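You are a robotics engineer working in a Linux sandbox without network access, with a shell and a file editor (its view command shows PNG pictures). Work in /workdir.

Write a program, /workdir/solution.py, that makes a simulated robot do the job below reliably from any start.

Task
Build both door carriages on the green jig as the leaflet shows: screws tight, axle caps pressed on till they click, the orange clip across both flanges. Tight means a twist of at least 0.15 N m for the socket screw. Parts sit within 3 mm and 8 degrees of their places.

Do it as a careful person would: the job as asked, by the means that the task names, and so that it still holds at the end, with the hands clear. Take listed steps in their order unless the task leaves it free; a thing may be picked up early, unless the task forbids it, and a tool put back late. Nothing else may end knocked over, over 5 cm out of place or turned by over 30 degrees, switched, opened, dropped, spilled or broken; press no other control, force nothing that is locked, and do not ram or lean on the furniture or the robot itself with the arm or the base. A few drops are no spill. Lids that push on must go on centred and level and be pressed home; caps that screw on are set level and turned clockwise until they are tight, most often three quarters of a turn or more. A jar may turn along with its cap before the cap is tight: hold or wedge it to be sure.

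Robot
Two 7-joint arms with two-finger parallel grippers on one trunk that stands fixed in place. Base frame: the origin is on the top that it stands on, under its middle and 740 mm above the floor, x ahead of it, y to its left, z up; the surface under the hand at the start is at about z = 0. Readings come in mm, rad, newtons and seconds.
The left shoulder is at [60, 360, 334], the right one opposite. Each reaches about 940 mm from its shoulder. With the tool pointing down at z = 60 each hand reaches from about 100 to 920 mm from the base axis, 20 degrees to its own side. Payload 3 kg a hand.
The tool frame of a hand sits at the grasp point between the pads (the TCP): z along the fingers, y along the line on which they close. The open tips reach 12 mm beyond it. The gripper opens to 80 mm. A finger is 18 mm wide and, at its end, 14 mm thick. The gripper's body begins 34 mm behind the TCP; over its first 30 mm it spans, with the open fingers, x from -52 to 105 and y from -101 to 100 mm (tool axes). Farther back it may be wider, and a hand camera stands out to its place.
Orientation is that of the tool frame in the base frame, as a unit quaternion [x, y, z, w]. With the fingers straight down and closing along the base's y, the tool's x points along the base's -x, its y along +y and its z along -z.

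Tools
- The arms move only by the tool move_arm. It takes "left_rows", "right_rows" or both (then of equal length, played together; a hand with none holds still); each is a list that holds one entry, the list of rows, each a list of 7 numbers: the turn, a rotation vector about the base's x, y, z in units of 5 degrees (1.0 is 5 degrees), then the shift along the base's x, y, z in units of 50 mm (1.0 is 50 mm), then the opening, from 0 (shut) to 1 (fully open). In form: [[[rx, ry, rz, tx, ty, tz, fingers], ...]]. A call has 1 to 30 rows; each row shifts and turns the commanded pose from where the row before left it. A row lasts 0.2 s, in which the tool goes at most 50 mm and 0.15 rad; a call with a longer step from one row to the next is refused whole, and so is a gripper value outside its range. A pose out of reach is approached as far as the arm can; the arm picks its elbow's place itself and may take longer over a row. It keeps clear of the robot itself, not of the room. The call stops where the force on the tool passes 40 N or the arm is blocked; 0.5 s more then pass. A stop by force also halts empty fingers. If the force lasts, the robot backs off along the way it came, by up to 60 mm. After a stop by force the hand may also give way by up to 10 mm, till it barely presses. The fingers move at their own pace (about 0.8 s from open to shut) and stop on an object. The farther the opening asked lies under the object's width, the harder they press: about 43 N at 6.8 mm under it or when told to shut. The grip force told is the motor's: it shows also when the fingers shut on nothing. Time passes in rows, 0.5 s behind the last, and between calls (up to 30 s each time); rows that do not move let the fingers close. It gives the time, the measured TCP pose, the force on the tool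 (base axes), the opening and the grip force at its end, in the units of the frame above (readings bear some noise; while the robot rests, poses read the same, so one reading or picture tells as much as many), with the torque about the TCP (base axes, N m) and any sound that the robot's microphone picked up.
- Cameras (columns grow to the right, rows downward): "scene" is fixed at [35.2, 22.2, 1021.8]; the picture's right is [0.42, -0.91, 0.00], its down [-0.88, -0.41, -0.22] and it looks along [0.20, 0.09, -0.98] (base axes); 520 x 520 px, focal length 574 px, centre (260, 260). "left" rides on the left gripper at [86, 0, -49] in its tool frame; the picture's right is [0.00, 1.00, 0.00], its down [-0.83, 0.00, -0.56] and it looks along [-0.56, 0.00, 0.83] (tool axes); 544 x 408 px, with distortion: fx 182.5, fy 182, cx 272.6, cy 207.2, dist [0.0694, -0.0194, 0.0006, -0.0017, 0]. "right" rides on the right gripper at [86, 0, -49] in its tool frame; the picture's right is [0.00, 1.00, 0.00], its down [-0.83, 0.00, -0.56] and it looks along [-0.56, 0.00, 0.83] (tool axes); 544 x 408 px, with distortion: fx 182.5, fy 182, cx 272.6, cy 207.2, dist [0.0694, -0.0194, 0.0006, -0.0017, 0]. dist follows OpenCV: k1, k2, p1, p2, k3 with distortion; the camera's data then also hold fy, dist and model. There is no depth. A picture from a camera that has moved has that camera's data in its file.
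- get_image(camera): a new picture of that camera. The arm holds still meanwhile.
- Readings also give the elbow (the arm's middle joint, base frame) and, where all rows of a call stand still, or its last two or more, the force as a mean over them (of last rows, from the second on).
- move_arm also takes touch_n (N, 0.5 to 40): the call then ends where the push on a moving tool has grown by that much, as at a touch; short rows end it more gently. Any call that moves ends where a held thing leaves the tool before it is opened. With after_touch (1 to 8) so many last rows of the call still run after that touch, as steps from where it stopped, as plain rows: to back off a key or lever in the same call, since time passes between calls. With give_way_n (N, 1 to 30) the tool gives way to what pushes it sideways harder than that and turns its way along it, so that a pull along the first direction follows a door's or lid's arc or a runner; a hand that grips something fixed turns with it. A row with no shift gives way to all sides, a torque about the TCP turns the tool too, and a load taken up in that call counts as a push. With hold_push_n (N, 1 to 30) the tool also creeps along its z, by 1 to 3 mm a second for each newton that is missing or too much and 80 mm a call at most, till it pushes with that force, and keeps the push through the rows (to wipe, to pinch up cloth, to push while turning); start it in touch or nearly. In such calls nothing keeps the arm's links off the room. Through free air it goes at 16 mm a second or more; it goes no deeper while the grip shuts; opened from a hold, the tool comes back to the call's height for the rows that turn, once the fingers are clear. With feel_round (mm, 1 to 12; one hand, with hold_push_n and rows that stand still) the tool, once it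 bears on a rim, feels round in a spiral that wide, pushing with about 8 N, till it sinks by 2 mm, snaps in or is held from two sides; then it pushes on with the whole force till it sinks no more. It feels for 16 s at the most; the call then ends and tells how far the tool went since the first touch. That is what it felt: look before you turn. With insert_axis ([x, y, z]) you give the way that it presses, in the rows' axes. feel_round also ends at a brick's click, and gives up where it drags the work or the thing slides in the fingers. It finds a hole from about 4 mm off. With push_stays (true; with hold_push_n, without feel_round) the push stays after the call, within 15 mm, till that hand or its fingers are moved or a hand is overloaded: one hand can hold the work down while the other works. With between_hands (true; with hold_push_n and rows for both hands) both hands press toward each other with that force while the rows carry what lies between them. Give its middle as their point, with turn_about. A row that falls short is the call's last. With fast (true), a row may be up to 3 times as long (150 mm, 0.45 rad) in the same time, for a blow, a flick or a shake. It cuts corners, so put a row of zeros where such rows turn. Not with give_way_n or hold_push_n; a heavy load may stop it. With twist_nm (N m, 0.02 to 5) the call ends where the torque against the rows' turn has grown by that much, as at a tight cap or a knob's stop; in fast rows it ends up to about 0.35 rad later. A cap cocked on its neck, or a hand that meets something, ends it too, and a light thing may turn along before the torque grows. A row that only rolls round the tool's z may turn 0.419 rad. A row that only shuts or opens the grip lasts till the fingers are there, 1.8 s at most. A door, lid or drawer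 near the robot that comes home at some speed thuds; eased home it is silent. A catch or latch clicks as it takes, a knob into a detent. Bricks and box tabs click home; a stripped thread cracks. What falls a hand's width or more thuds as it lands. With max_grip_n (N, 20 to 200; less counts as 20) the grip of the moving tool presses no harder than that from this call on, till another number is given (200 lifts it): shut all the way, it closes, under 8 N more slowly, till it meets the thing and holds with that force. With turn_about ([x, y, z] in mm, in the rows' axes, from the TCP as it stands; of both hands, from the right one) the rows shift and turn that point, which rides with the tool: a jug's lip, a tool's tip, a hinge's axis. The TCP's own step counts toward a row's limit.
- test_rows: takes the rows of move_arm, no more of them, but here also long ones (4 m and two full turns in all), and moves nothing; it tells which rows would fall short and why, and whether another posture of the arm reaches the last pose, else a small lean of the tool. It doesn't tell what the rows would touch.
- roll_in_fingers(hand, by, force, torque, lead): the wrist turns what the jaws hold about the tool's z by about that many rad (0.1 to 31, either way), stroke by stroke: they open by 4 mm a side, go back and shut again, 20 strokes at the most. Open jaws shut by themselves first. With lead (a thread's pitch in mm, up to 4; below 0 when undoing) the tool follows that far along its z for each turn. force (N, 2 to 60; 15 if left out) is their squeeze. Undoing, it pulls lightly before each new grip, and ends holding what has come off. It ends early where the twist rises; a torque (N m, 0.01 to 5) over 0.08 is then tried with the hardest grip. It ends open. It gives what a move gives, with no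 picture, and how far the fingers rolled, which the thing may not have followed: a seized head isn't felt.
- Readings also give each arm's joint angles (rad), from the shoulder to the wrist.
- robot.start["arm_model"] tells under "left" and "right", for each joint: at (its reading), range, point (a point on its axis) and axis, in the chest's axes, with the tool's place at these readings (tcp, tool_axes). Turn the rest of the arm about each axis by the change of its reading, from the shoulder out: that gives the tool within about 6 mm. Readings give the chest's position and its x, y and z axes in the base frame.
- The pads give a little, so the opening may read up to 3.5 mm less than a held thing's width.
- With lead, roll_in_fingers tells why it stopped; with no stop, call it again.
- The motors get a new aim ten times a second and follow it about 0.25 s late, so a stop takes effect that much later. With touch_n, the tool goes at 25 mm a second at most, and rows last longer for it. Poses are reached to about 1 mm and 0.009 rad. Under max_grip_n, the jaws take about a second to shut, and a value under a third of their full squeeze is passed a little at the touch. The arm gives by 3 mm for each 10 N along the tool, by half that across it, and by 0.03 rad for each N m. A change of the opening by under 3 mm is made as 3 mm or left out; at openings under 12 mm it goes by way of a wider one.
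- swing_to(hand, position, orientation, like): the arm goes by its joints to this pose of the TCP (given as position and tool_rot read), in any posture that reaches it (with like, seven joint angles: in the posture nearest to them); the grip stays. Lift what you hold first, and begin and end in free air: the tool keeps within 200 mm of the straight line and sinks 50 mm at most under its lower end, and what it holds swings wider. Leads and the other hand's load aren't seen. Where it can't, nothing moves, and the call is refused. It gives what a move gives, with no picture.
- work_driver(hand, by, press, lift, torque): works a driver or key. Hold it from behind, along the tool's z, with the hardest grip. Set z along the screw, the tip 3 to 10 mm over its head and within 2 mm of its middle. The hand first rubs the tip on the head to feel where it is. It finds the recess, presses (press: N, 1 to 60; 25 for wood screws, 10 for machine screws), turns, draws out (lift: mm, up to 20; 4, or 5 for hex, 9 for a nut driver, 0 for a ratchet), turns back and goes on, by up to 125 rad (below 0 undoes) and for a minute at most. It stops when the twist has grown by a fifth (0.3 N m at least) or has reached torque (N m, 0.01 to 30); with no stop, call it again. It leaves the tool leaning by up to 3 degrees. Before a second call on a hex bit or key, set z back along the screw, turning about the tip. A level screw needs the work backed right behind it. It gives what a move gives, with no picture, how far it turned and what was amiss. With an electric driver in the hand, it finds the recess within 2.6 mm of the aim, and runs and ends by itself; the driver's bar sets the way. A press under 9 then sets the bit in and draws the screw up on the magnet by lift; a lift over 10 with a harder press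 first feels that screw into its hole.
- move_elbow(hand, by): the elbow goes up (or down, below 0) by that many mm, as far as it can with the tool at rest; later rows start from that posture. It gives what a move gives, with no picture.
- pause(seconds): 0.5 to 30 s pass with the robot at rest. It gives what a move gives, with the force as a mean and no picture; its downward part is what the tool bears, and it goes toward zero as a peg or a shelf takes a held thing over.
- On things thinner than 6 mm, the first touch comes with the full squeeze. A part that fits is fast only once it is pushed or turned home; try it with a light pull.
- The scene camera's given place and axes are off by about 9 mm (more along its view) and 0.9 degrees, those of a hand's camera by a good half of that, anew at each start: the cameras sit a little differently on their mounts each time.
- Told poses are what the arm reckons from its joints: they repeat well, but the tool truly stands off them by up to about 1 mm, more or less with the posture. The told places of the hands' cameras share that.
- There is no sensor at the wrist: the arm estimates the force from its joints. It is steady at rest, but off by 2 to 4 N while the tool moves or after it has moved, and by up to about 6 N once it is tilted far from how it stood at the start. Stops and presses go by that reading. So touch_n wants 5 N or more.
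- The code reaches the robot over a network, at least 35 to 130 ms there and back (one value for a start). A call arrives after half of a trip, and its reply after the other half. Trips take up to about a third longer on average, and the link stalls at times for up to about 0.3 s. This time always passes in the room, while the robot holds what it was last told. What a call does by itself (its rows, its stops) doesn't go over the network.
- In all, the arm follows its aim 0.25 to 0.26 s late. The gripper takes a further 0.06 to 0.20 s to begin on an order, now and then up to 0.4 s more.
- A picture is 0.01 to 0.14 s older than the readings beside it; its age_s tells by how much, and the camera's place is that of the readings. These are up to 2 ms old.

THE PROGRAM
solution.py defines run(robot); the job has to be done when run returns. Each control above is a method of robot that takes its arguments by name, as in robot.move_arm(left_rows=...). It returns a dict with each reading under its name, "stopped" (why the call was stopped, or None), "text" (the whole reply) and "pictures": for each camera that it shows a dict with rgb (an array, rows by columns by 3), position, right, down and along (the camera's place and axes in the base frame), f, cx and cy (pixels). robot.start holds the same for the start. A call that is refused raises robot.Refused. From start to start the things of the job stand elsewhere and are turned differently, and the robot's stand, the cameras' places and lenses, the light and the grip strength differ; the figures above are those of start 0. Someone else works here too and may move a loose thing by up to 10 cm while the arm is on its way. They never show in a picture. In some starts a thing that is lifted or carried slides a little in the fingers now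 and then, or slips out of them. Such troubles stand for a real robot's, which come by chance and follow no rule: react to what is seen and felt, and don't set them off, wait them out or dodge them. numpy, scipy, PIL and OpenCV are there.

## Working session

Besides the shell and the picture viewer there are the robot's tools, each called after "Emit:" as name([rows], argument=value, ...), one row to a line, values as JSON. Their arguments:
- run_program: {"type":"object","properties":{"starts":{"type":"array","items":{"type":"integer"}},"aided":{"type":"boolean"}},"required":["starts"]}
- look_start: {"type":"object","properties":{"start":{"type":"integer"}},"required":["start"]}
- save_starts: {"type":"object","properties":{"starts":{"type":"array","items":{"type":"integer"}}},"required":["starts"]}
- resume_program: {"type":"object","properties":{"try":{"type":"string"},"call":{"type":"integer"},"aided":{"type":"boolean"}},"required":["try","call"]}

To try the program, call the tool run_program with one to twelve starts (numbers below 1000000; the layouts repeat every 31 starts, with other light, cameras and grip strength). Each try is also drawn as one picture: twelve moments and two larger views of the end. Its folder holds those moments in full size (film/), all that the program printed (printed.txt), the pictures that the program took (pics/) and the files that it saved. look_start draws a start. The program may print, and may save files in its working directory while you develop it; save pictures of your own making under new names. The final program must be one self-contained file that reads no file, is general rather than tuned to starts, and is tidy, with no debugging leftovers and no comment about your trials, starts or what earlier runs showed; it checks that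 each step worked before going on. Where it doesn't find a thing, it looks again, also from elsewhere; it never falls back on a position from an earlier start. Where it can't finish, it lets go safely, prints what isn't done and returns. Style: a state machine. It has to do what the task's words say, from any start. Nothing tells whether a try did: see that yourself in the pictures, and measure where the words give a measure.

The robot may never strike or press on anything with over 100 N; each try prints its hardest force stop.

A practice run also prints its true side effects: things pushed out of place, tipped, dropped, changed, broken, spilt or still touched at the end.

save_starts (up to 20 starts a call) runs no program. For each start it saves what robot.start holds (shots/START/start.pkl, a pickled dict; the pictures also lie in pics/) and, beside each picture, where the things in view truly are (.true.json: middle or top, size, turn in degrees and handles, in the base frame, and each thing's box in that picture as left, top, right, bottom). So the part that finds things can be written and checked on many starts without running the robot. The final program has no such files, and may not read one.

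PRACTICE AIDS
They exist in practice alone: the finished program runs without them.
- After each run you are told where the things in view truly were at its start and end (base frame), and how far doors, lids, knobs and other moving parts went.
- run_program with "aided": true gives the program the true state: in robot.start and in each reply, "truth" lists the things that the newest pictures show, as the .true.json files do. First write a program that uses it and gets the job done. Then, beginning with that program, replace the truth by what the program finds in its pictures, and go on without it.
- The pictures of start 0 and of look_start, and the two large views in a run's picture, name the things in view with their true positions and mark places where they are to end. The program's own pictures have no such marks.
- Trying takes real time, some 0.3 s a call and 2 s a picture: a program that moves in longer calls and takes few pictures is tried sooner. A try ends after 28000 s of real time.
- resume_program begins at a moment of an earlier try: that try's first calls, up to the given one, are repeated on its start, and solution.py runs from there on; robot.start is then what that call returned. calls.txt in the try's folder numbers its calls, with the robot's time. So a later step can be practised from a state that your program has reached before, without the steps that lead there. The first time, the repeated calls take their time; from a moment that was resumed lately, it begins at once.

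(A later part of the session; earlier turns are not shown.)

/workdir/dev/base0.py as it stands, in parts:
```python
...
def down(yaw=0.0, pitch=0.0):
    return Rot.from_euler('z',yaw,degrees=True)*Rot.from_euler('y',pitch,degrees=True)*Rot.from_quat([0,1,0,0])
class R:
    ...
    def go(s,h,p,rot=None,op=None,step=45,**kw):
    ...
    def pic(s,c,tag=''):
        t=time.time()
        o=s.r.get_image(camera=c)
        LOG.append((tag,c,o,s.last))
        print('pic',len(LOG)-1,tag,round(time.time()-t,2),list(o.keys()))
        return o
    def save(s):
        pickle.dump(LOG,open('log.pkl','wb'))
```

View /workdir/tmp/a.png

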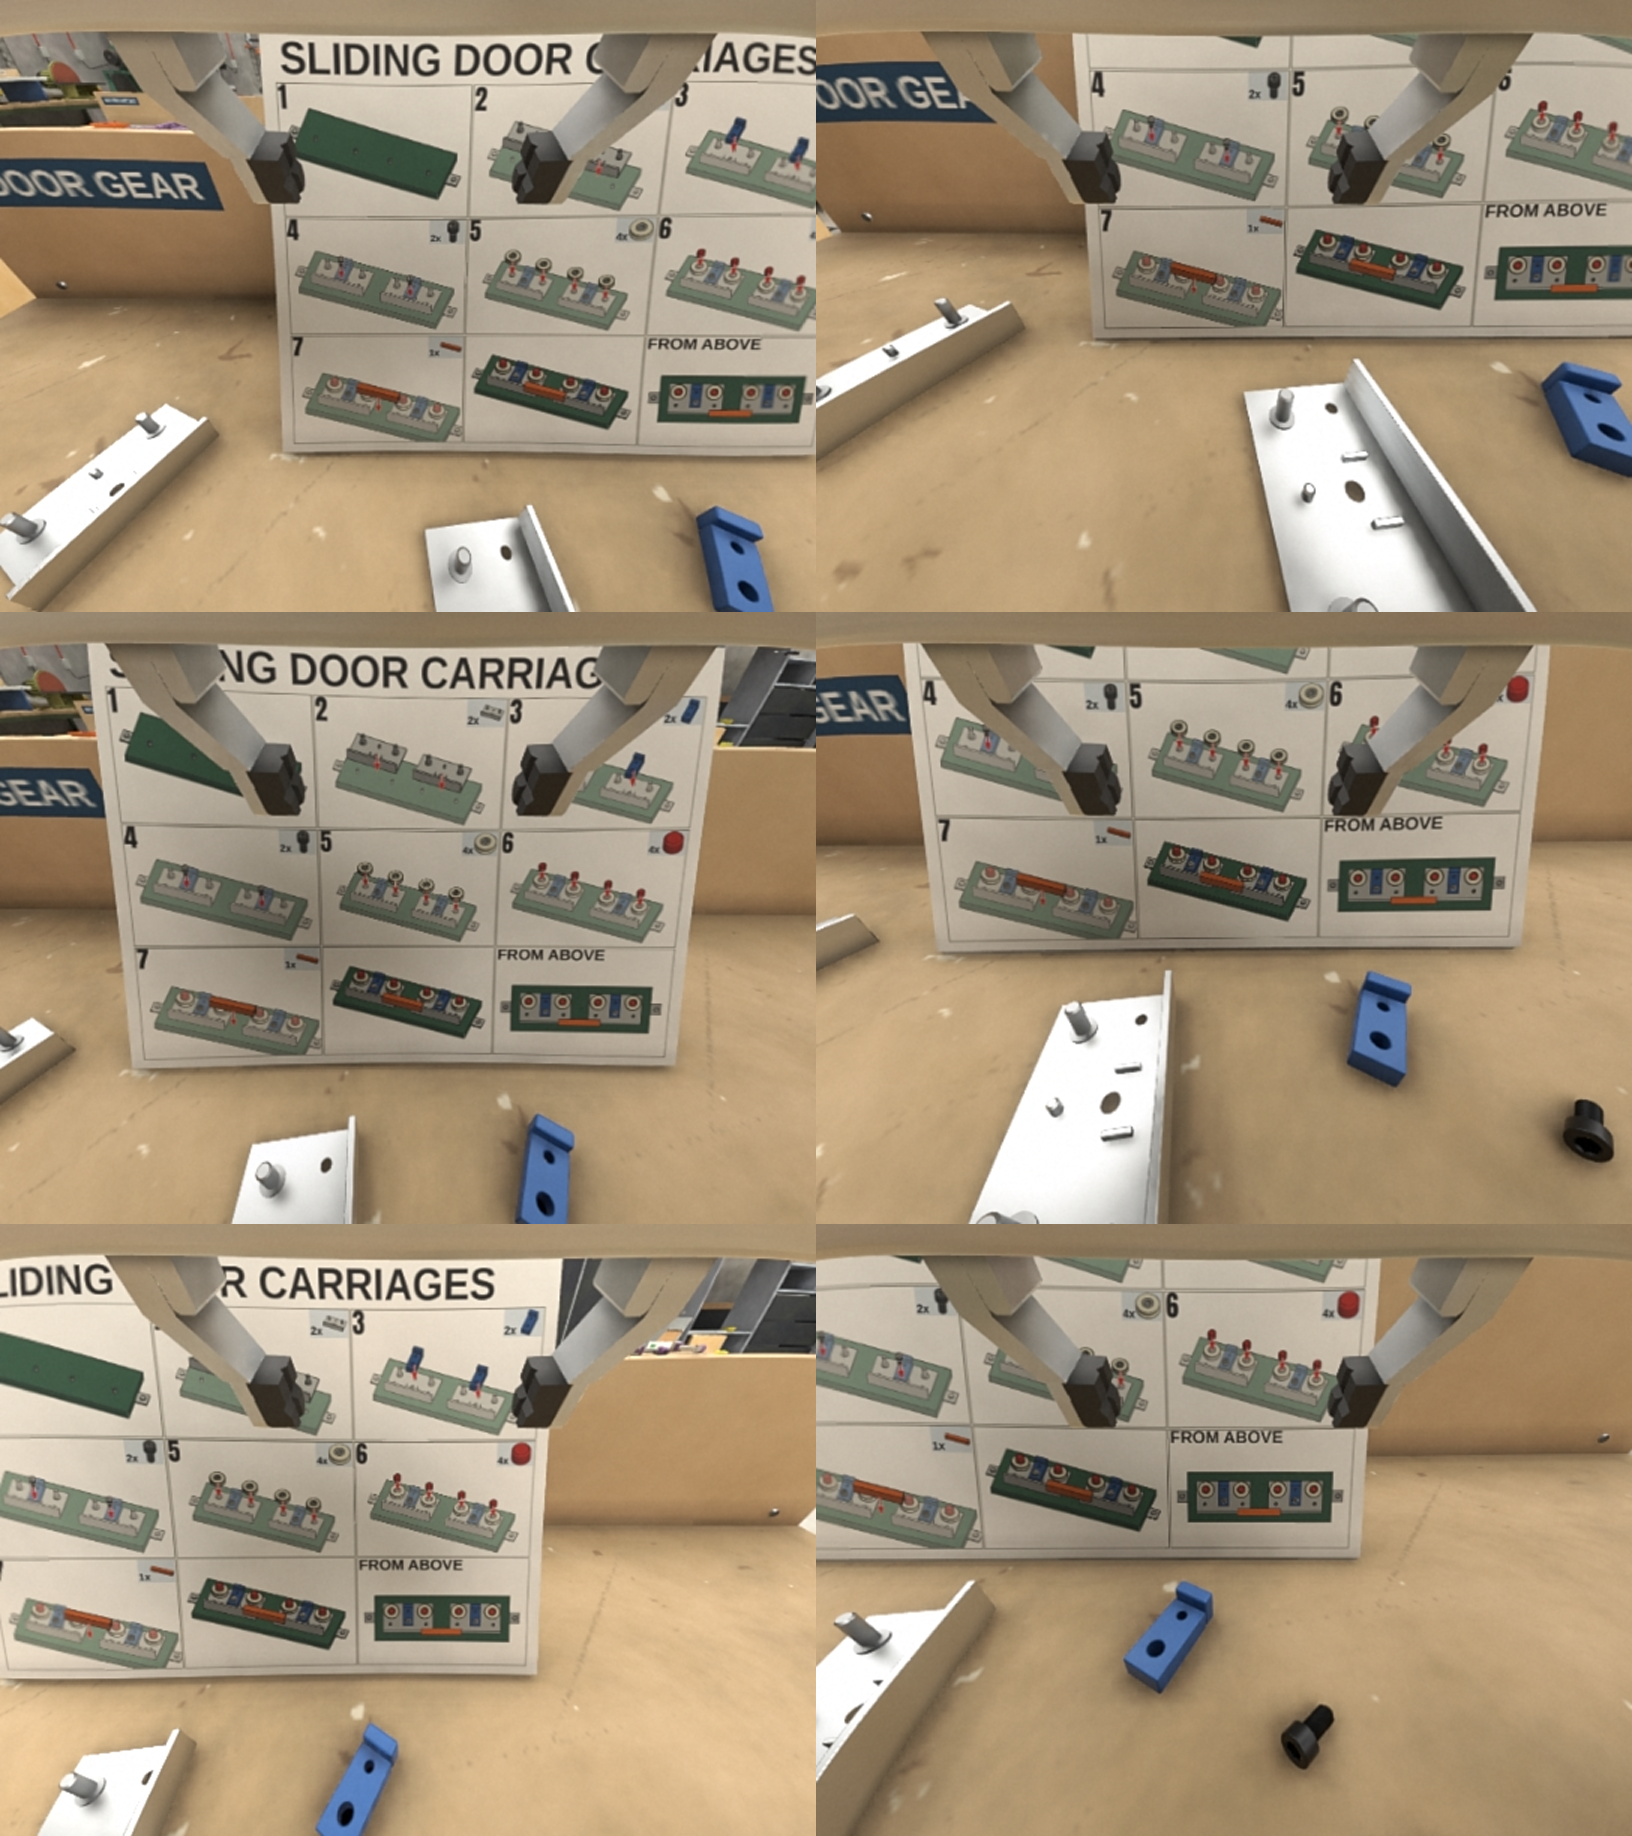

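View /workdir/tmp/b.png

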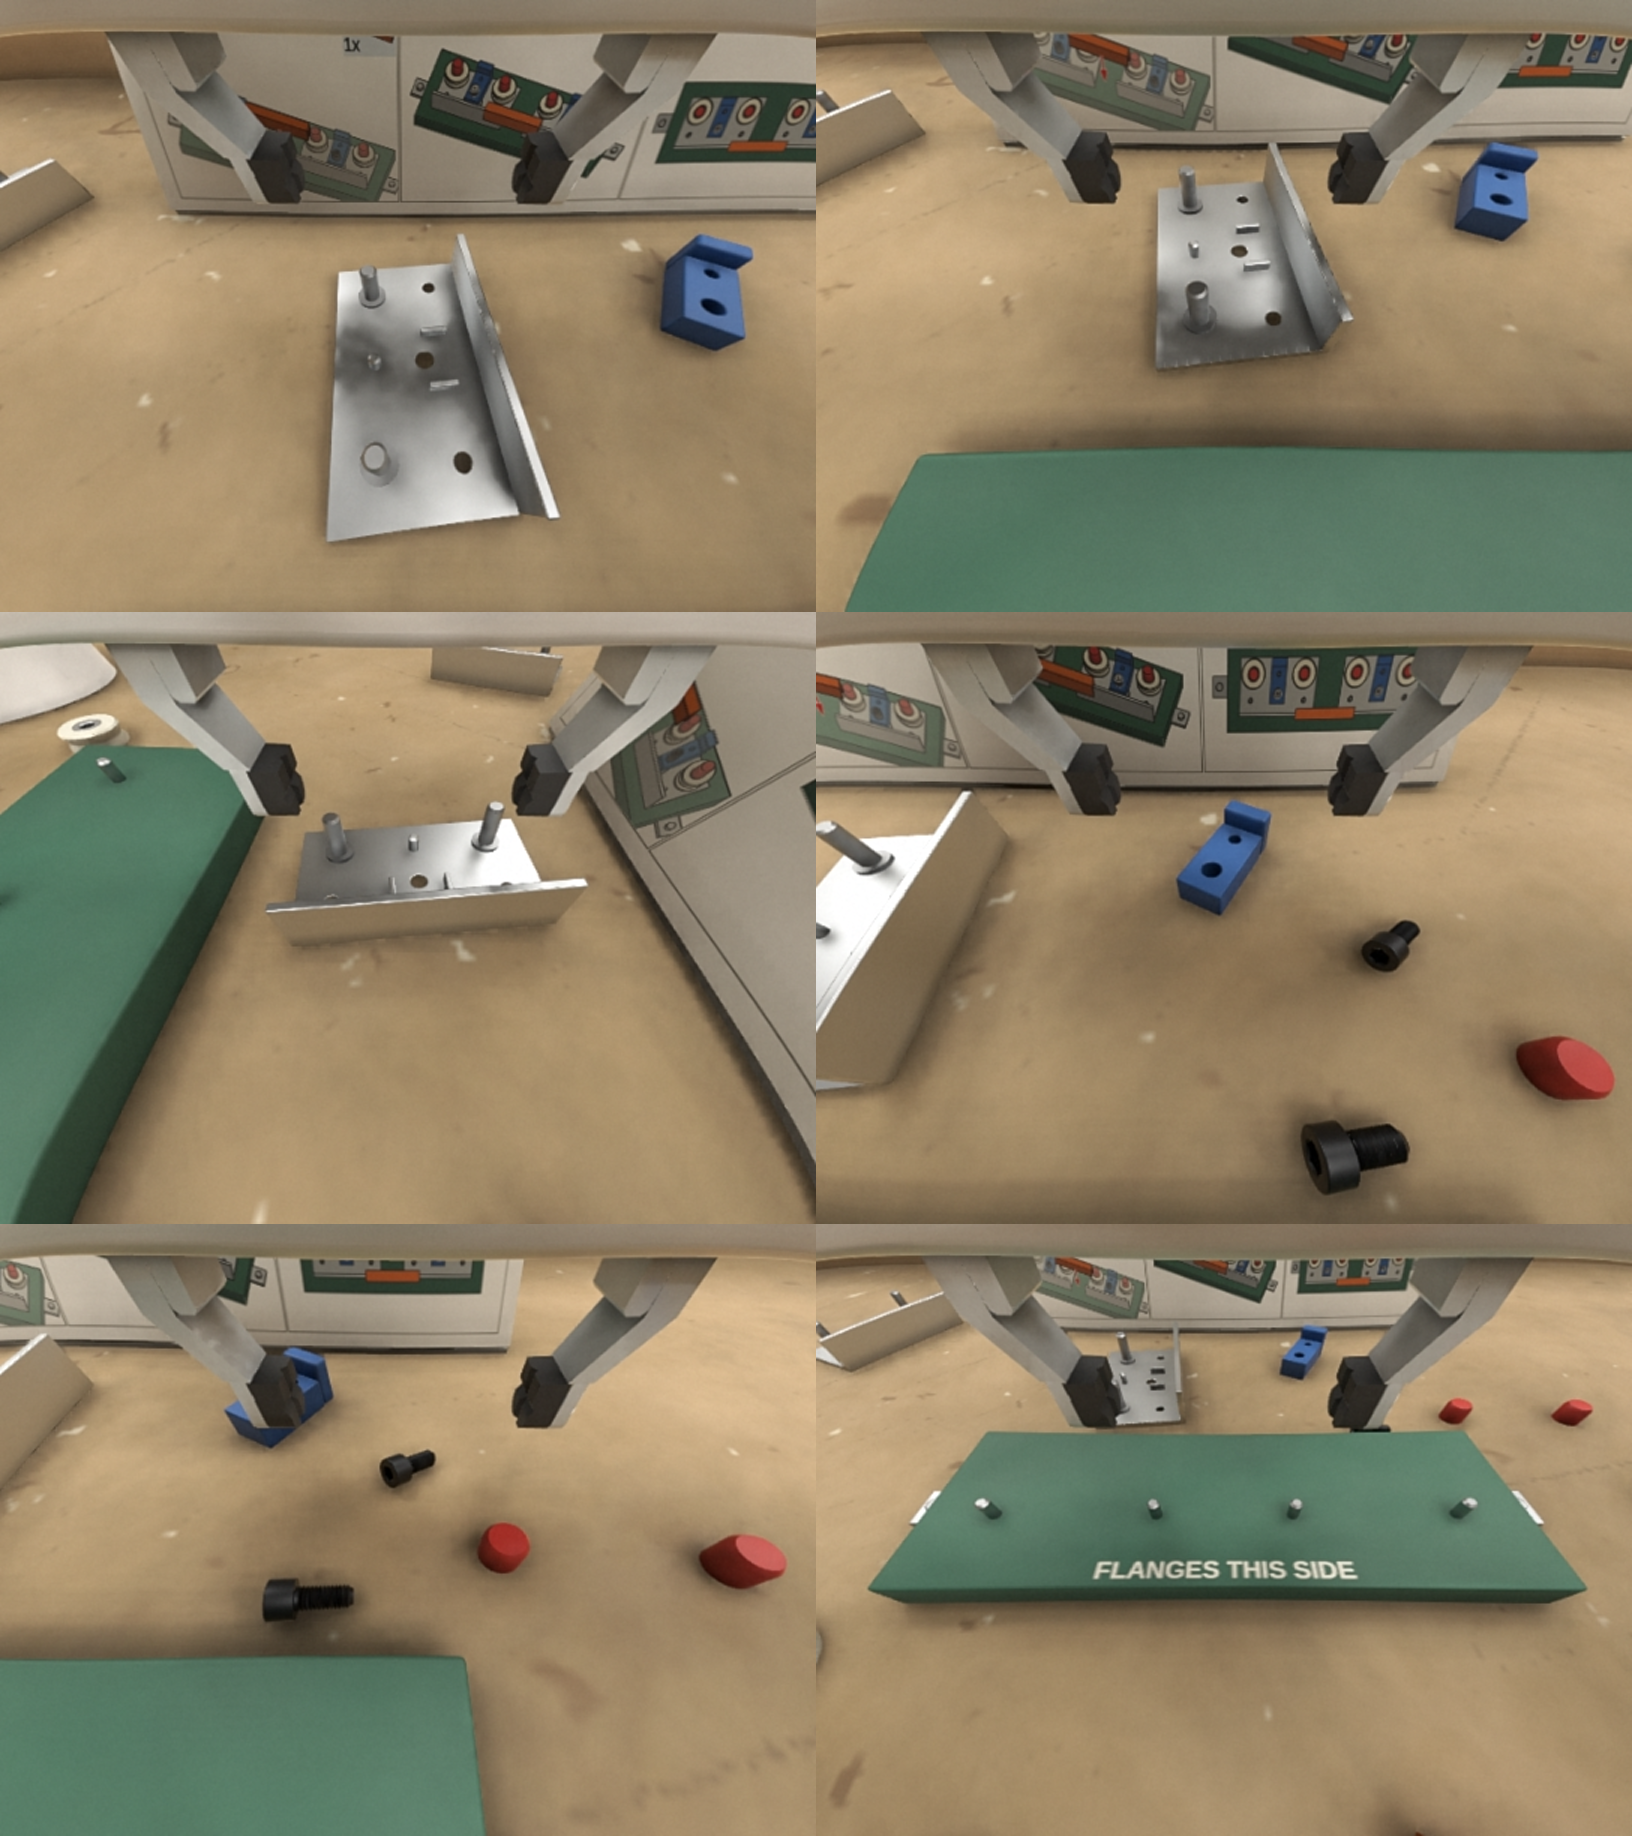

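```bash
cd /workdir; python3 -c "
import pickle
for i in range(12):
    s=pickle.load(open(f'shots/{i}/start.pkl','rb'))
    p=s['pictures']
    print(i,s['left_position'],s['right_position'],s['left_tool_rot'],s['arm_model']['left']['point'][0],s['chest position'],[(p[c]['f'],p[c]['cx'],p[c]['cy'],p[c]['dist'].round(3).tolist(),p[c]['rgb'].shape) for c in ('left','right')])
"
cat dev/base0.py > solution.py; cat >> solution.py <<'EOF'
def run(robot):
    r=R(robot)
    r.go('right',[400,-150,250])
    def raw(rows,**kw):
        r.last=robot.move_arm(right_rows=[rows],**kw)
        print('raw',rows[0],len(rows),r.last['right_position'],r.last['right_tool_rot'],r.last['right_wrist_force'],r.last['right_opening'],r.last['stopped'],r.last['clock'])
    z=[0,0,0,0,0,0,1]
    raw([z]);raw([z]);raw([z]*5)
    for k in range(5): raw([[0,0,0,0.3/50,0,0,1]])
    for k in range(5): raw([[0,0,0,-0.3/50,0,0,1]])
    for k in range(3): raw([[0,0,0,0,1/50,0,1]])
    for k in range(3): raw([[0,0,0,0,0,1/50,1]])
    for k in range(3):
        raw([[0,0,0,0,0,-.8,1]]*2);raw([[0,0,0,0,0,.8,1]]*2)
    for k in range(2):
        raw([[0,0,0,0,.8,0,1]]*2+[z]*2);raw([[0,0,0,0,-.8,0,1]]*2+[z]*2)
    for k in range(3): raw([[0,0,0.1,0,0,0,1]])
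    # calibration views round the jig
    for (x,y,zz,yaw,pit) in [(300,80,200,0,0),(300,80,120,45,0),(300,80,120,90,0),(300,80,120,135,0),(300,80,120,180,0),(300,80,150,90,20),(300,80,150,0,25),(300,80,120,-50,0),(300,0,70,0,0),(300,160,70,0,0),(330,80,70,0,25),(260,0,60,90,0),(260,160,60,90,0)]:
        r.go('right',[x,y,zz],down(yaw,pit)); r.pic('right','cal')
    for (x,y,zz,yaw,pit) in [(404,149,80,90,0),(404,149,80,180,0),(404,149,60,150,0),(404,149,80,90,25),(404,149,80,0,25),(440,8,70,0,25),(420,8,60,90,0),(400,8,70,150,0),(420,8,70,60,25),(336,-25,50,90,0),(336,-25,70,0,25),(351,-168,60,0,25),(351,-168,35,0,0),(200,267,80,90,0),(200,267,50,150,0),(200,267,80,120,25),(150,-17,60,150,0),(150,-17,60,90,0),(150,-17,60,190,0)]:
        r.go('right',[x,y,zz],down(yaw,pit)); r.pic('right','part')
    r.save()
    r.go('right',[300,-100,200],down(90))
    r.go('right',[420,-300,200],down(90))
    r.pic('right','holder');r.pic('scene')
    r.save()
EOF
```

```text
0 [385.4, 500.7, 266.2] [484.8, 10.8, 269.6] [0.001, 1.0, 0.0, 0.0] [60.0, 360.0, 0.0] [0.1, 0.1, 333.9] [(182.5, 272.6, 207.2, [0.069, -0.019, 0.001, -0.002, 0.0], (408, 544, 3)), (182.5, 272.6, 207.2, [0.069, -0.019, 0.001, -0.002, 0.0], (408, 544, 3))]
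1 [661.9, 175.2, 301.5] [507.3, -292.4, 318.1] [0.0, 1.0, 0.0, -0.001] [60.0, 360.0, 0.0] [-0.1, 0.1, 334.0] [(182.5, 272.6, 207.2, [0.069, -0.019, 0.001, -0.002, 0.0], (408, 544, 3)), (182.5, 272.6, 207.2, [0.069, -0.019, 0.001, -0.002, 0.0], (408, 544, 3))]
2 [479.4, 422.0, 310.4] [618.8, -79.5, 268.5] [0.0, 1.0, 0.0, -0.001] [60.0, 360.0, 0.0] [-0.1, -0.1, 333.9] [(182.5, 272.6, 207.2, [0.069, -0.019, 0.001, -0.002, 0.0], (408, 544, 3)), (182.5, 272.6, 207.2, [0.069, -0.019, 0.001, -0.002, 0.0], (408, 544, 3))]
3 [533.9, 167.8, 262.6] [616.3, -267.2, 352.0] [0.0, 1.0, 0.0, 0.0] [60.0, 360.0, 0.0] [0.1, -0.1, 333.9] [(182.5, 272.6, 207.2, [0.069, -0.019, 0.001, -0.002, 0.0], (408, 544, 3)), (182.5, 272.6, 207.2, [0.069, -0.019, 0.001, -0.002, 0.0], (408, 544, 3))]
4 [506.7, 440.6, 249.1] [639.1, -169.6, 278.6] [0.0, 1.0, 0.0, -0.001] [60.0, 360.0, 0.0] [-0.2, 0.1, 334.0] [(182.5, 272.6, 207.2, [0.069, -0.019, 0.001, -0.002, 0.0], (408, 544, 3)), (182.5, 272.6, 207.2, [0.069, -0.019, 0.001, -0.002, 0.0], (408, 544, 3))]
5 [494.5, 375.0, 327.8] [520.9, -54.5, 351.5] [0.0, 1.0, 0.0, -0.001] [60.0, 360.0, 0.0] [0.0, 0.0, 334.0] [(182.5, 272.6, 207.2, [0.069, -0.019, 0.001, -0.002, 0.0], (408, 544, 3)), (182.5, 272.6, 207.2, [0.069, -0.019, 0.001, -0.002, 0.0], (408, 544, 3))]
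6 [508.8, 438.3, 298.9] [617.3, -65.0, 316.6] [0.0, 1.0, 0.0, 0.0] [60.0, 360.0, 0.0] [0.1, -0.1, 334.0] [(182.5, 272.6, 207.2, [0.069, -0.019, 0.001, -0.002, 0.0], (408, 544, 3)), (182.5, 272.6, 207.2, [0.069, -0.019, 0.001, -0.002, 0.0], (408, 544, 3))]
7 [338.2, 442.6, 329.1] [557.2, 64.9, 250.1] [0.0, 1.0, 0.0, 0.0] [60.0, 360.0, 0.0] [-0.0, -0.0, 333.9] [(182.5, 272.6, 207.2, [0.069, -0.019, 0.001, -0.002, 0.0], (408, 544, 3)), (182.5, 272.6, 207.2, [0.069, -0.019, 0.001, -0.002, 0.0], (408, 544, 3))]
8 [456.1, 493.3, 304.5] [663.7, 12.5, 285.2] [0.0, 1.0, 0.0, 0.0] [60.0, 360.0, 0.0] [-0.0, 0.1, 334.0] [(182.5, 272.6, 207.2, [0.069, -0.019, 0.001, -0.002, 0.0], (408, 544, 3)), (182.5, 272.6, 207.2, [0.069, -0.019, 0.001, -0.002, 0.0], (408, 544, 3))]
9 [447.5, 501.1, 322.9] [548.8, 107.9, 328.7] [0.0, 1.0, 0.0, 0.0] [60.0, 360.0, 0.0] [-0.0, -0.0, 333.9] [(182.5, 272.6, 207.2, [0.069, -0.019, 0.001, -0.002, 0.0], (408, 544, 3)), (182.5, 272.6, 207.2, [0.069, -0.019, 0.001, -0.002, 0.0], (408, 544, 3))]
10 [533.4, 378.0, 311.1] [597.9, -159.0, 252.1] [0.0, 1.0, 0.0, 0.0] [60.0, 360.0, 0.0] [-0.1, 0.1, 333.9] [(182.5, 272.6, 207.2, [0.069, -0.019, 0.001, -0.002, 0.0], (408, 544, 3)), (182.5, 272.6, 207.2, [0.069, -0.019, 0.001, -0.002, 0.0], (408, 544, 3))]
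11 [664.7, 133.0, 282.2] [424.8, -364.6, 341.3] [0.001, 1.0, 0.0, -0.001] [60.0, 360.0, 0.0] [0.0, 0.0, 333.9] [(182.5, 272.6, 207.2, [0.069, -0.019, 0.001, -0.002, 0.0], (408, 544, 3)), (182.5, 272.6, 207.2, [0.069, -0.019, 0.001, -0.002, 0.0], (408, 544, 3))]
```

Emit:
run_program(starts=[0], aided=true)

```text
start 0: the program ran to its end; ended at 105 s after 101 calls; force stops 0; side effects: none; picture: runs/004_start0/film.png
truly, at the start (base frame, mm): roller bracket middle [404.0, 149.0, 13.0], turned 7.0 degrees; anti-jump block middle [440.0, 8.0, 11.0], turned -119.0 degrees; door wheel middle [114.0, 156.0, 6.0], turned 113.0 degrees; roller bracket middle [483.0, 411.0, 13.0], turned -24.0 degrees; anti-jump block middle [259.0, -195.0, 11.0], turned 147.0 degrees; door wheel middle [323.0, 513.0, 6.0], turned -16.0 degrees; door wheel middle [185.0, 267.0, 6.0], turned 18.0 degrees; pair clip middle [112.0, -17.0, 9.0], turned 62.0 degrees; socket screw middle [398.0, -57.0, 5.0], turned -107.0 degrees; axle cap middle [18.0, -170.0, 6.0], turned -62.0 degrees; axle cap middle [89.0, -105.0, 6.0], turned 14.0 degrees; socket screw middle [336.0, -25.0, 5.0], turned -139.0 degrees; axle cap middle [351.0, -168.0, 6.0], turned 144.0 degrees; axle cap middle [356.0, -90.0, 6.0], turned -47.0 degrees; leaflet middle [601.0, 89.0, 133.0], turned -90.0 degrees
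truly, at the end (base frame, mm): roller bracket middle [404.0, 149.0, 13.0], turned 7.0 degrees; anti-jump block middle [459.0, -79.0, 11.0], turned -136.0 degrees; door wheel middle [171.0, 408.0, 6.0], turned -71.0 degrees; door wheel middle [114.0, 156.0, 6.0], turned 113.0 degrees; roller bracket middle [483.0, 411.0, 13.0], turned -24.0 degrees; anti-jump block middle [259.0, -195.0, 11.0], turned 147.0 degrees; door wheel middle [323.0, 513.0, 6.0], turned -16.0 degrees; door wheel middle [185.0, 267.0, 6.0], turned 18.0 degrees; pair clip middle [112.0, -17.0, 9.0], turned 62.0 degrees; socket screw middle [398.0, -57.0, 5.0], turned -107.0 degrees; axle cap middle [18.0, -170.0, 6.0], turned -62.0 degrees; axle cap middle [89.0, -105.0, 6.0], turned 14.0 degrees; socket screw middle [336.0, -25.0, 5.0], turned -139.0 degrees; axle cap middle [351.0, -168.0, 6.0], turned 144.0 degrees; axle cap middle [356.0, -90.0, 6.0], turned -47.0 degrees; hex key middle [274.0, -384.0, 54.0], turned -109.0 degrees
18 part 0.75 ['stopped', 'text', 'taken', 'truth', 'pictures']
go right [420   8  60] -> [420.2, 8.7, 59.3] [-0.705, 0.709, -0.002, 0.003] None [] 1.91 73.3
pic 19 part 0.88 ['stopped', 'text', 'taken', 'truth', 'pictures']
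go right [400   8  70] -> [400.1, 7.1, 69.5] [0.966, -0.26, 0.002, 0.002] None [] 1.8 75.5
pic 20 part 1.21 ['stopped', 'text', 'taken', 'truth', 'pictures']
go right [420   8  70] -> [419.9, 9.0, 69.4] [-0.487, 0.847, -0.106, -0.185] None [] 2.32 78.5
pic 21 part 0.89 ['stopped', 'text', 'taken', 'truth', 'pictures']
go right [336 -25  50] -> [336.2, -25.5, 50.5] [0.71, -0.705, 0.002, -0.003] None [] 1.14 80.1
pic 22 part 0.88 ['stopped', 'text', 'taken', 'truth', 'pictures']
go right [336 -25  70] -> [336.3, -24.8, 69.0] [0.003, 0.976, 0.004, -0.219] None [] 1.82 83.1
pic 23 part 1.23 ['stopped', 'text', 'taken', 'truth', 'pictures']
go right [ 351 -168   60] -> [351.3, -169.2, 60.7] [-0.002, 0.976, 0.0, -0.216] None [] 1.31 84.5
pic 24 part 0.91 ['stopped', 'text', 'taken', 'truth', 'pictures']
go right [ 351 -168   35] -> [350.9, -166.9, 35.1] [0.003, 1.0, -0.003, -0.001] None [] 1.08 85.9
pic 25 part 0.87 ['stopped', 'text', 'taken', 'truth', 'pictures']
go right [200 267  80] -> [208.5, 242.3, 77.3] [-0.676, 0.737, 0.002, -0.002] None [] 3.24 88.9
pic 26 part 1.32 ['stopped', 'text', 'taken', 'truth', 'pictures']
go right [200 267  50] -> [201.0, 266.5, 49.6] [0.966, -0.257, 0.0, 0.001] None [] 1.69 91.3
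pic 27 part 0.94 ['stopped', 'text', 'taken', 'truth', 'pictures']
go right [200 267  80] -> [200.2, 266.5, 52.3] [0.961, -0.277, 0.011, 0.008] None [] 0.61 92.1
pic 28 part 0.79 ['stopped', 'text', 'taken', 'truth', 'pictures']
go right [150 -17  60] -> [150.0, -17.3, 60.3] [0.966, -0.26, 0.002, -0.003] None [] 1.83 94.1
pic 29 part 1.24 ['stopped', 'text', 'taken', 'truth', 'pictures']
go right [150 -17  60] -> [150.0, -17.2, 60.1] [0.708, -0.707, -0.002, 0.003] None [] 1.45 96.3
pic 30 part 0.89 ['stopped', 'text', 'taken', 'truth', 'pictures']
go right [150 -17  60] -> [149.7, -17.2, 59.8] [0.996, 0.089, 0.0, 0.0] None [] 2.17 99.5
pic 31 part 1.29 ['stopped', 'text', 'taken', 'truth', 'pictures']
go right [ 300 -100  200] -> [301.1, -101.1, 200.6] [0.707, -0.707, 0.0, -0.001] None [] 3.78 103.0
go right [ 420 -300  200] -> [419.2, -299.2, 199.7] [0.707, -0.707, -0.001, -0.002] None [] 1.97 104.8
pic 32 holder 1.24 ['stopped', 'text', 'taken', 'truth', 'pictures']
pic 33  0.62 ['stopped', 'text', 'taken', 'truth', 'pictures']
```

```bash
cd /workdir; grep -v '^pic' runs/004_start0/printed.txt | cut -c1-170 | head -70
```

```text
go right [ 400 -150  250] -> [399.5, -149.9, 250.3] [0.001, 1.0, 0.002, 0.001] None [] 0.95 1.6
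raw [0, 0, 0, 0, 0, 0, 1] 1 [399.4, -150.0, 250.2] [0.001, 1.0, 0.0, -0.001] [-1.0, -0.3, -0.2] 80.1 None 2.3
raw [0, 0, 0, 0, 0, 0, 1] 1 [399.5, -149.9, 250.1] [0.001, 1.0, 0.0, -0.001] [-0.9, -0.3, -0.1] 80.1 None 3.0
raw [0, 0, 0, 0, 0, 0, 1] 5 [399.5, -149.9, 250.1] [0.001, 1.0, 0.0, -0.001] [-0.8, -0.2, -0.1] 80.1 None 4.6
raw [0, 0, 0, 0.006, 0, 0, 1] 1 [399.5, -149.9, 250.1] [0.001, 1.0, 0.0, -0.001] [-0.9, -0.3, -0.2] 80.1 None 5.3
raw [0, 0, 0, 0.006, 0, 0, 1] 1 [400.7, -150.2, 250.0] [0.001, 1.0, 0.0, -0.001] [-0.8, -0.2, -0.6] 80.1 None 6.1
raw [0, 0, 0, 0.006, 0, 0, 1] 1 [400.2, -149.9, 250.1] [0.001, 1.0, 0.0, -0.001] [-0.8, 0.2, -0.5] 80.1 None 6.8
raw [0, 0, 0, 0.006, 0, 0, 1] 1 [400.3, -149.9, 250.1] [0.001, 1.0, 0.0, -0.001] [-0.8, 0.3, -0.5] 80.1 None 7.6
raw [0, 0, 0, 0.006, 0, 0, 1] 1 [401.2, -149.5, 250.0] [0.001, 1.0, 0.0, -0.001] [-1.3, -0.4, -0.7] 80.1 None 8.3
raw [0, 0, 0, -0.006, 0, 0, 1] 1 [401.2, -149.6, 250.0] [0.001, 1.0, 0.0, -0.001] [-1.2, -0.4, -0.9] 80.1 None 9.1
raw [0, 0, 0, -0.006, 0, 0, 1] 1 [400.1, -150.0, 249.8] [0.001, 1.0, 0.0, -0.001] [-1.3, -0.2, -0.8] 80.1 None 9.8
raw [0, 0, 0, -0.006, 0, 0, 1] 1 [400.2, -150.0, 249.8] [0.001, 1.0, 0.0, -0.001] [-1.3, -0.2, -0.9] 80.1 None 10.5
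raw [0, 0, 0, -0.006, 0, 0, 1] 1 [400.2, -150.0, 249.8] [0.001, 1.0, 0.0, -0.001] [-1.3, -0.1, -0.8] 80.1 None 11.3
raw [0, 0, 0, -0.006, 0, 0, 1] 1 [400.2, -150.0, 249.8] [0.001, 1.0, 0.0, -0.001] [-1.3, -0.2, -0.8] 80.1 None 12.0
raw [0, 0, 0, 0, 0.02, 0, 1] 1 [400.1, -148.8, 250.0] [0.001, 1.0, 0.0, -0.001] [-0.6, -0.6, -0.7] 80.1 None 12.8
raw [0, 0, 0, 0, 0.02, 0, 1] 1 [399.5, -147.8, 249.9] [0.001, 1.0, 0.0, -0.001] [-1.1, -0.3, -0.7] 80.1 None 13.5
raw [0, 0, 0, 0, 0.02, 0, 1] 1 [400.0, -146.6, 249.8] [0.001, 1.0, 0.0, -0.001] [-0.3, -1.0, -1.3] 80.1 None 14.3
raw [0, 0, 0, 0, 0, 0.02, 1] 1 [400.0, -146.6, 251.0] [0.001, 1.0, 0.0, -0.001] [-0.1, -0.8, -1.8] 80.1 None 15.0
raw [0, 0, 0, 0, 0, 0.02, 1] 1 [399.8, -146.6, 252.0] [0.001, 1.0, 0.0, -0.001] [0.3, -0.7, -2.1] 80.1 None 15.8
raw [0, 0, 0, 0, 0, 0.02, 1] 1 [399.7, -146.6, 252.9] [0.001, 1.0, 0.0, -0.001] [-0.4, -0.1, -1.3] 80.1 None 16.5
raw [0, 0, 0, 0, 0, -0.8, 1] 2 [399.8, -147.3, 173.6] [0.001, 1.0, 0.0, -0.001] [-1.1, 0.2, -0.5] 80.1 None 17.4
raw [0, 0, 0, 0, 0, 0.8, 1] 2 [399.5, -147.7, 253.1] [0.001, 1.0, 0.001, 0.0] [-0.3, 1.0, -1.0] 80.1 None 18.4
raw [0, 0, 0, 0, 0, -0.8, 1] 2 [400.0, -146.6, 173.6] [0.0, 1.0, 0.0, -0.001] [-0.8, 1.3, -0.4] 80.1 None 19.4
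raw [0, 0, 0, 0, 0, 0.8, 1] 2 [399.7, -147.2, 253.3] [0.001, 1.0, 0.0, 0.0] [-0.5, -0.7, 0.1] 80.1 None 20.3
raw [0, 0, 0, 0, 0, -0.8, 1] 2 [399.7, -147.1, 173.0] [0.001, 1.0, 0.0, -0.001] [0.1, -0.3, 0.5] 80.1 None 21.2
raw [0, 0, 0, 0, 0, 0.8, 1] 2 [399.4, -147.6, 252.4] [0.001, 1.0, 0.001, 0.0] [-0.4, -0.5, -1.2] 80.1 None 22.2
raw [0, 0, 0, 0, 0.8, 0, 1] 4 [399.4, -66.7, 253.1] [0.0, 1.0, 0.0, -0.001] [0.3, -0.5, -0.2] 80.1 None 23.5
raw [0, 0, 0, 0, -0.8, 0, 1] 4 [399.2, -147.3, 253.0] [0.001, 1.0, 0.0, -0.001] [0.2, 0.2, -0.1] 80.1 None 24.9
raw [0, 0, 0, 0, 0.8, 0, 1] 4 [399.3, -66.8, 252.8] [0.0, 1.0, 0.0, -0.001] [-0.2, -0.6, -0.7] 80.1 None 26.2
raw [0, 0, 0, 0, -0.8, 0, 1] 4 [399.5, -146.7, 253.1] [0.001, 1.0, 0.0, -0.001] [-0.1, 0.4, -1.3] 80.1 None 27.6
raw [0, 0, 0.1, 0, 0, 0, 1] 1 [399.8, -147.2, 253.1] [-0.003, 1.0, 0.0, -0.001] [0.4, 0.5, -1.2] 80.1 None 28.3
raw [0, 0, 0.1, 0, 0, 0, 1] 1 [399.8, -147.1, 253.1] [-0.009, 1.0, 0.0, -0.001] [0.2, 0.6, -1.2] 80.1 None 29.1
raw [0, 0, 0.1, 0, 0, 0, 1] 1 [399.8, -147.1, 253.1] [-0.013, 1.0, 0.0, -0.001] [0.1, 0.5, -0.7] 80.1 None 29.8
go right [300  80 200] -> [300.5, 79.8, 201.0] [0.0, 1.0, 0.001, 0.002] None [] 1.33 32.3
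go right [300  80 120] -> [300.3, 80.0, 119.7] [-0.383, 0.924, -0.002, 0.0] None [] 1.06 34.1
go right [300  80 120] -> [298.5, 80.4, 119.8] [-0.706, 0.708, 0.001, 0.0] None [] 1.43 36.6
go right [300  80 120] -> [299.8, 79.1, 119.6] [0.925, -0.38, 0.0, 0.0] None [] 1.14 38.4
go right [300  80 120] -> [300.1, 81.1, 120.4] [1.0, -0.001, 0.003, 0.001] None [] 1.01 40.2
go right [300  80 150] -> [299.8, 80.0, 149.8] [-0.695, 0.698, -0.122, -0.123] None [] 1.84 43.5
go right [300  80 150] -> [300.9, 79.2, 149.7] [0.0, 0.977, -0.002, -0.215] None [] 1.78 46.5
go right [300  80 120] -> [299.4, 80.2, 120.5] [0.422, 0.907, -0.001, 0.0] None [] 1.18 48.5
go right [300   0  70] -> [299.9, -0.1, 70.1] [-0.003, 1.0, 0.003, -0.001] None [] 1.18 50.5
go right [300 160  70] -> [299.9, 160.1, 70.3] [0.005, 1.0, -0.004, 0.001] None [] 0.86 51.9
go right [330  80  70] -> [330.1, 80.4, 70.0] [-0.003, 0.976, 0.005, -0.217] None [] 0.99 53.3
go right [260   0  60] -> [260.6, -0.6, 60.6] [0.708, -0.706, 0.002, -0.001] None [] 1.75 56.3
go right [260 160  60] -> [259.4, 160.2, 58.8] [-0.704, 0.71, -0.001, -0.002] None [] 0.92 57.8
go right [404 149  80] -> [404.7, 148.6, 80.9] [0.708, -0.706, 0.0, 0.001] None [] 1.23 59.2
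go right [404 149  80] -> [403.7, 148.6, 79.4] [1.0, 0.003, -0.004, 0.001] None [] 2.07 62.2
go right [404 149  60] -> [403.6, 149.6, 59.4] [0.965, -0.262, 0.001, -0.003] None [] 0.9 63.6
go right [404 149  80] -> [403.6, 148.0, 80.6] [-0.689, 0.691, -0.155, -0.155] None [] 1.39 66.0
go right [404 149  80] -> [403.2, 149.3, 80.2] [-0.001, 0.976, 0.001, -0.216] None [] 1.79 68.9
go right [440   8  70] -> [440.0, 8.1, 70.6] [-0.003, 0.976, 0.002, -0.216] None [] 1.02 70.3
go right [420   8  60] -> [420.2, 8.7, 59.3] [-0.705, 0.709, -0.002, 0.003] None [] 1.91 73.3
go right [400   8  70] -> [400.1, 7.1, 69.5] [0.966, -0.26, 0.002, 0.002] None [] 1.8 75.5
go right [420   8  70] -> [419.9, 9.0, 69.4] [-0.487, 0.847, -0.106, -0.185] None [] 2.32 78.5
go right [336 -25  50] -> [336.2, -25.5, 50.5] [0.71, -0.705, 0.002, -0.003] None [] 1.14 80.1
go right [336 -25  70] -> [336.3, -24.8, 69.0] [0.003, 0.976, 0.004, -0.219] None [] 1.82 83.1
go right [ 351 -168   60] -> [351.3, -169.2, 60.7] [-0.002, 0.976, 0.0, -0.216] None [] 1.31 84.5
go right [ 351 -168   35] -> [350.9, -166.9, 35.1] [0.003, 1.0, -0.003, -0.001] None [] 1.08 85.9
go right [200 267  80] -> [208.5, 242.3, 77.3] [-0.676, 0.737, 0.002, -0.002] None [] 3.24 88.9
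go right [200 267  50] -> [201.0, 266.5, 49.6] [0.966, -0.257, 0.0, 0.001] None [] 1.69 91.3
go right [200 267  80] -> [200.2, 266.5, 52.3] [0.961, -0.277, 0.011, 0.008] None [] 0.61 92.1
go right [150 -17  60] -> [150.0, -17.3, 60.3] [0.966, -0.26, 0.002, -0.003] None [] 1.83 94.1
go right [150 -17  60] -> [150.0, -17.2, 60.1] [0.708, -0.707, -0.002, 0.003] None [] 1.45 96.3
go right [150 -17  60] -> [149.7, -17.2, 59.8] [0.996, 0.089, 0.0, 0.0] None [] 2.17 99.5
go right [ 300 -100  200] -> [301.1, -101.1, 200.6] [0.707, -0.707, 0.0, -0.001] None [] 3.78 103.0
go right [ 420 -300  200] -> [419.2, -299.2, 199.7] [0.707, -0.707, -0.001, -0.002] None [] 1.97 104.8
```

```bash
cd /workdir; cat > dev/cam0.py <<'EOF'
import numpy as np, cv2, pickle
from scipy.spatial.transform import Rotation as Rot
from scipy.optimize import least_squares
class View:
    def __init__(s,pic,corr=None):
        s.rgb=pic['rgb']; s.p0=np.array(pic['position'],float)
        M=np.array([pic['right'],pic['down'],pic['along']],float).T
        u,_,vt=np.linalg.svd(M); s.R0=u@vt
        s.K=np.array([[pic['f'],0,pic['cx']],[0,pic.get('fy',pic['f']),pic['cy']],[0,0,1.]])
        s.dist=np.array(pic.get('dist',np.zeros(5)),float)
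        s.set(np.zeros(6) if corr is None else corr)
    def set(s,c):
        s.R=s.R0@Rot.from_rotvec(c[3:6]*1e-2).as_matrix(); s.p=s.p0+s.R0@c[:3]
    def proj(s,P):
        Q=(np.asarray(P,float)-s.p)@s.R
        z=np.maximum(Q[...,2],1e-3); x=Q[...,0]/z; y=Q[...,1]/z
        r2=x*x+y*y; bad=r2>4.2; r2=np.minimum(r2,4.2); k1,k2,p1,p2,k3=s.dist
        g=1+r2*(k1+r2*(k2+r2*k3))
        u=x*g+2*p1*x*y+p2*(r2+2*x*x); v=y*g+p1*(r2+2*y*y)+2*p2*x*y
        return np.stack([u*s.K[0,0]+s.K[0,2],v*s.K[1,1]+s.K[1,2]],-1)
    def norm(s,uv):
        n=cv2.undistortPointsIter(np.asarray(uv,np.float64).reshape(-1,1,2),s.K,s.dist,None,None,(3,40,1e-6)).reshape(-1,2)
        return np.c_[n,np.ones(len(n))]
    def hit(s,uv,z=0.0):
        d=s.norm(uv)@s.R.T
        return s.p+d*((z-s.p[2])/d[:,2])[:,None]
    def ortho(s,x0,x1,y0,y1,res,z=0.0,img=None,interp=cv2.INTER_CUBIC):
        xs=np.arange(x0,x1,res); ys=np.arange(y0,y1,res)
        X,Y=np.meshgrid(xs,ys,indexing='ij')
        uv=s.proj(np.stack([X,Y,np.full_like(X,z,dtype=float)],-1)).astype(np.float32)
        return cv2.remap(s.rgb if img is None else img,uv[...,0],uv[...,1],interp)
EOF
cat > dev/cal0.py <<'EOF'
import sys; sys.path.insert(0,'/workdir/dev')
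from cam0 import *
L=pickle.load(open('runs/004_start0/log.pkl','rb'))
V=[View(l[2]['pictures'][l[1]]) for l in L if l[1]=='right']
st=np.array([v.rgb for v in V]).astype(np.float32)
sd=st.mean(3).std(0)
mask=np.ones((408,544),np.uint8)*255
mask[380:]=0
cv2.fillPoly(mask,[np.array([[160,268],[205,268],[205,320],[175,345],[150,408],[55,408]]),np.array([[338,268],[385,268],[490,408],[395,408],[370,345],[338,320]])],0)
cv2.imwrite('tmp/a.png',np.hstack([st.mean(0)[...,::-1]*(0.5+0.5*(mask[...,None]>0)),V[0].rgb[...,::-1]]))
X0,X1,Y0,Y1=60,500,-300,450
def hp(v):
    g=np.log(v.rgb.astype(np.float32).mean(2)+5)
    o=v.ortho(X0,X1,Y0,Y1,1.0,0,g)
    m=v.ortho(X0,X1,Y0,Y1,1.0,0,mask,cv2.INTER_NEAREST)>0
    c=v.ortho(X0,X1,Y0,Y1,1.0,0).astype(np.float32)+1
    c=cv2.GaussianBlur(c,(0,0),3)
    ch=c/c.sum(2,keepdims=True); med=np.median(ch[m],0)
    m&=np.abs(ch-med).sum(2)<0.06
    X,Y=np.meshgrid(np.arange(X0,X1),np.arange(Y0,Y1),indexing='ij')
    Q=(np.stack([X,Y,0*X],-1)-v.p)@v.R
    m&=(Q[...,2]**1.5/np.sqrt(v.p[2]))/182<2.2
    m=cv2.erode(m.astype(np.uint8),np.ones((21,21)))
    return cv2.GaussianBlur(o,(0,0),1.2)-cv2.GaussianBlur(o,(0,0),5),m
def matches(rad):
    H=[hp(v) for v in V]; out=[]
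    for i in range(len(V)):
        pts=cv2.goodFeaturesToTrack(H[i][0],60,0.03,12,mask=H[i][1],blockSize=7)
        if pts is None: continue
        for c,r in pts[:,0].astype(int):
            T=H[i][0][r-10:r+11,c-10:c+11]
            if T.shape!=(21,21): continue
            for j in range(i+1,len(V)):
                if not H[j][1][r,c]: continue
                k=10+rad
                S=H[j][0][max(r-k,0):r+k+1,max(c-k,0):c+k+1]
                if S.shape!=(2*k+1,2*k+1): continue
                n=cv2.matchTemplate(S,T,cv2.TM_CCOEFF_NORMED)
                a,b=np.unravel_index(n.argmax(),n.shape)
                if n[a,b]<0.85 or not(0<a<2*rad and 0<b<2*rad): continue
                da=0.5*(n[a-1,b]-n[a+1,b])/(n[a-1,b]-2*n[a,b]+n[a+1,b]); db=0.5*(n[a,b-1]-n[a,b+1])/(n[a,b-1]-2*n[a,b]+n[a,b+1])
                A=[X0+r,Y0+c,0]; B=[X0+r+a+da-rad,Y0+c+b+db-rad,0]
                out.append((i,j,*V[i].proj(A),*V[j].proj(B)))
    return np.array(out)
def solve(M,free_z=True,per=False,c0=None,intr=False):
    I=M[:,0].astype(int);J=M[:,1].astype(int)
    na=V[0].norm(M[:,2:4]); nb=V[0].norm(M[:,4:6])
    R0=np.array([v.R0 for v in V]);P0=np.array([v.p0 for v in V])
    K0=V[0].K.copy()
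    def f(c):
        a,b=na,nb
        if intr:
            V[0].K=K0.copy();V[0].K[0,0]*=1+c[7]/100;V[0].K[1,1]*=1+c[7]/100;V[0].K[0,2]+=c[8];V[0].K[1,2]+=c[9]
            a=V[0].norm(M[:,2:4]); b=V[0].norm(M[:,4:6]);V[0].K=K0
        R=R0@Rot.from_rotvec(c[3:6]*1e-2).as_matrix(); P=P0+R0@c[:3]
        ex=[]
        if per:
            e=c[10:].reshape(-1,6); R=Rot.from_rotvec(e[:,3:]*1e-2).as_matrix()@R; P=P+e[:,:3]; ex=(e/[.6,.6,.6,.15,.15,.15]).ravel()*0.3
        z=c[6] if free_z else 0
        d=np.einsum('nij,nj->ni',R[I],a); A=P[I]+d*((z-P[I,2])/d[:,2])[:,None]
        d=np.einsum('nij,nj->ni',R[J],b); B=P[J]+d*((z-P[J,2])/d[:,2])[:,None]
        return np.r_[(A-B)[:,:2].ravel(),ex]
    x=np.zeros(10+(6*len(V) if per else 0))
    if c0 is not None: x[:10]=c0[:10]
    r=least_squares(f,x,loss='soft_l1',f_scale=0.4)
    e=np.linalg.norm(r.fun[:2*len(M)].reshape(-1,2),axis=1)
    print(len(M),np.round(r.x[:10],2),'med',np.median(e).round(3),np.percentile(e,90).round(3))
    return r.x
M=matches(18); c=solve(M)
for v in V: v.set(c)
M=matches(5); c=solve(M); solve(M,False); solve(M,True,False,c,True); ci=solve(M,True,True,c,True); cp=solve(M,True,True,c)
print(np.round(cp[10:].reshape(-1,6),2))
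pickle.dump((c,cp,ci),open('tmp/cal0.pkl','wb'))
EOF
time python3 dev/cal0.py
```

```text
537 [ 0.94 -3.46 -6.26 -0.21 -0.28 -0.47 -0.13  0.    0.    0.  ] med 0.795 1.949
617 [ 1.01 -3.45 -6.33 -0.22 -0.3  -0.49 -0.1   0.    0.    0.  ] med 0.828 1.864
617 [ 1.   -3.41 -6.42 -0.22 -0.3  -0.5   0.    0.    0.    0.  ] med 0.837 1.851
617 [ 0.44 -3.58 -6.3  -0.06 -0.36 -0.46  0.04 -0.11 -0.73 -0.52] med 0.801 1.841
617 [ 0.78 -3.8  -5.96 -0.16 -0.37 -0.35 -0.63  0.26 -0.56 -0.22] med 0.176 0.88
617 [  1.19  -3.53  -5.7   -0.13  -0.31  -0.39  -0.55 -10.18  12.2    1.83] med 0.201 0.926
[[ 1.04  0.25 -0.03 -0.12  0.07  0.39]
 [-0.42  0.02 -0.18 -0.01 -0.02  0.08]
 [-0.28 -0.49  0.36  0.01  0.02  0.12]
 [-0.11  0.19 -0.08 -0.    0.09  0.07]
 [-0.14 -0.35  0.45  0.01 -0.01 -0.06]
 [ 0.26 -0.12 -0.32  0.06  0.03 -0.15]
 [ 0.72  0.05  0.27 -0.12  0.22 -0.12]
 [-0.16 -0.1  -0.2  -0.07 -0.07 -0.13]
 [-0.37  0.17  0.1   0.03  0.03  0.15]
 [ 0.69  0.33 -0.59 -0.24  0.14 -0.05]
 [ 0.06  0.48  0.12 -0.14  0.19 -0.1 ]
 [-2.01 -1.62  0.99  0.57 -0.05 -0.25]
 [ 0.21  0.05  0.23 -0.12  0.1   0.25]
 [ 0.14 -1.07 -0.13 -0.06  0.48  0.06]
 [-0.26 -0.05  0.24  0.08  0.    0.05]
 [ 0.15 -0.18  0.06 -0.07 -0.02 -0.16]
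 [-0.12 -0.35 -0.17  0.05  0.01 -0.12]
 [ 0.09 -0.73 -0.34 -0.1   0.13 -0.17]
 [-0.4  -0.44  0.08 -0.01  0.04  0.09]
 [ 0.09 -0.41  0.08 -0.01  0.12  0.09]
 [ 0.06  0.62  0.13  0.04  0.07  0.24]
 [ 0.16  0.01 -0.28 -0.   -0.03  0.11]
 [-0.15  0.5  -0.18  0.03 -0.09  0.13]
 [-0.67  0.13 -0.4  -0.12  0.05  0.2 ]
 [ 0.28  0.41 -0.59 -0.14  0.01 -0.12]
 [-0.11 -0.03 -0.26 -0.03  0.    0.04]
 [-0.21  0.06  0.14 -0.14  0.03  0.04]
 [ 0.15 -0.26  0.03 -0.13  0.07 -0.05]
 [ 0.21  0.3  -0.03 -0.18  0.13 -0.05]
 [ 0.18  0.09  0.16  0.32  0.19  0.12]
 [ 0.    0.09  0.14  0.09  0.14 -0.14]
 [-0.25  0.93  0.2  -0.04  0.09 -0.03]
 [ 0.45  0.6   0.15  0.1  -0.06 -0.07]][ WARN:0@0.644] global loadsave.cpp:1063 imwrite_ Unsupported depth image for selected encoder is fallbacked to CV_8U.
/workdir/dev/cal0.py:22: RuntimeWarning: invalid value encountered in power
  m&=(Q[...,2]**1.5/np.sqrt(v.p[2]))/182<2.2

real	0m7.135s
user	0m8.741s
sys	0m0.381s
```

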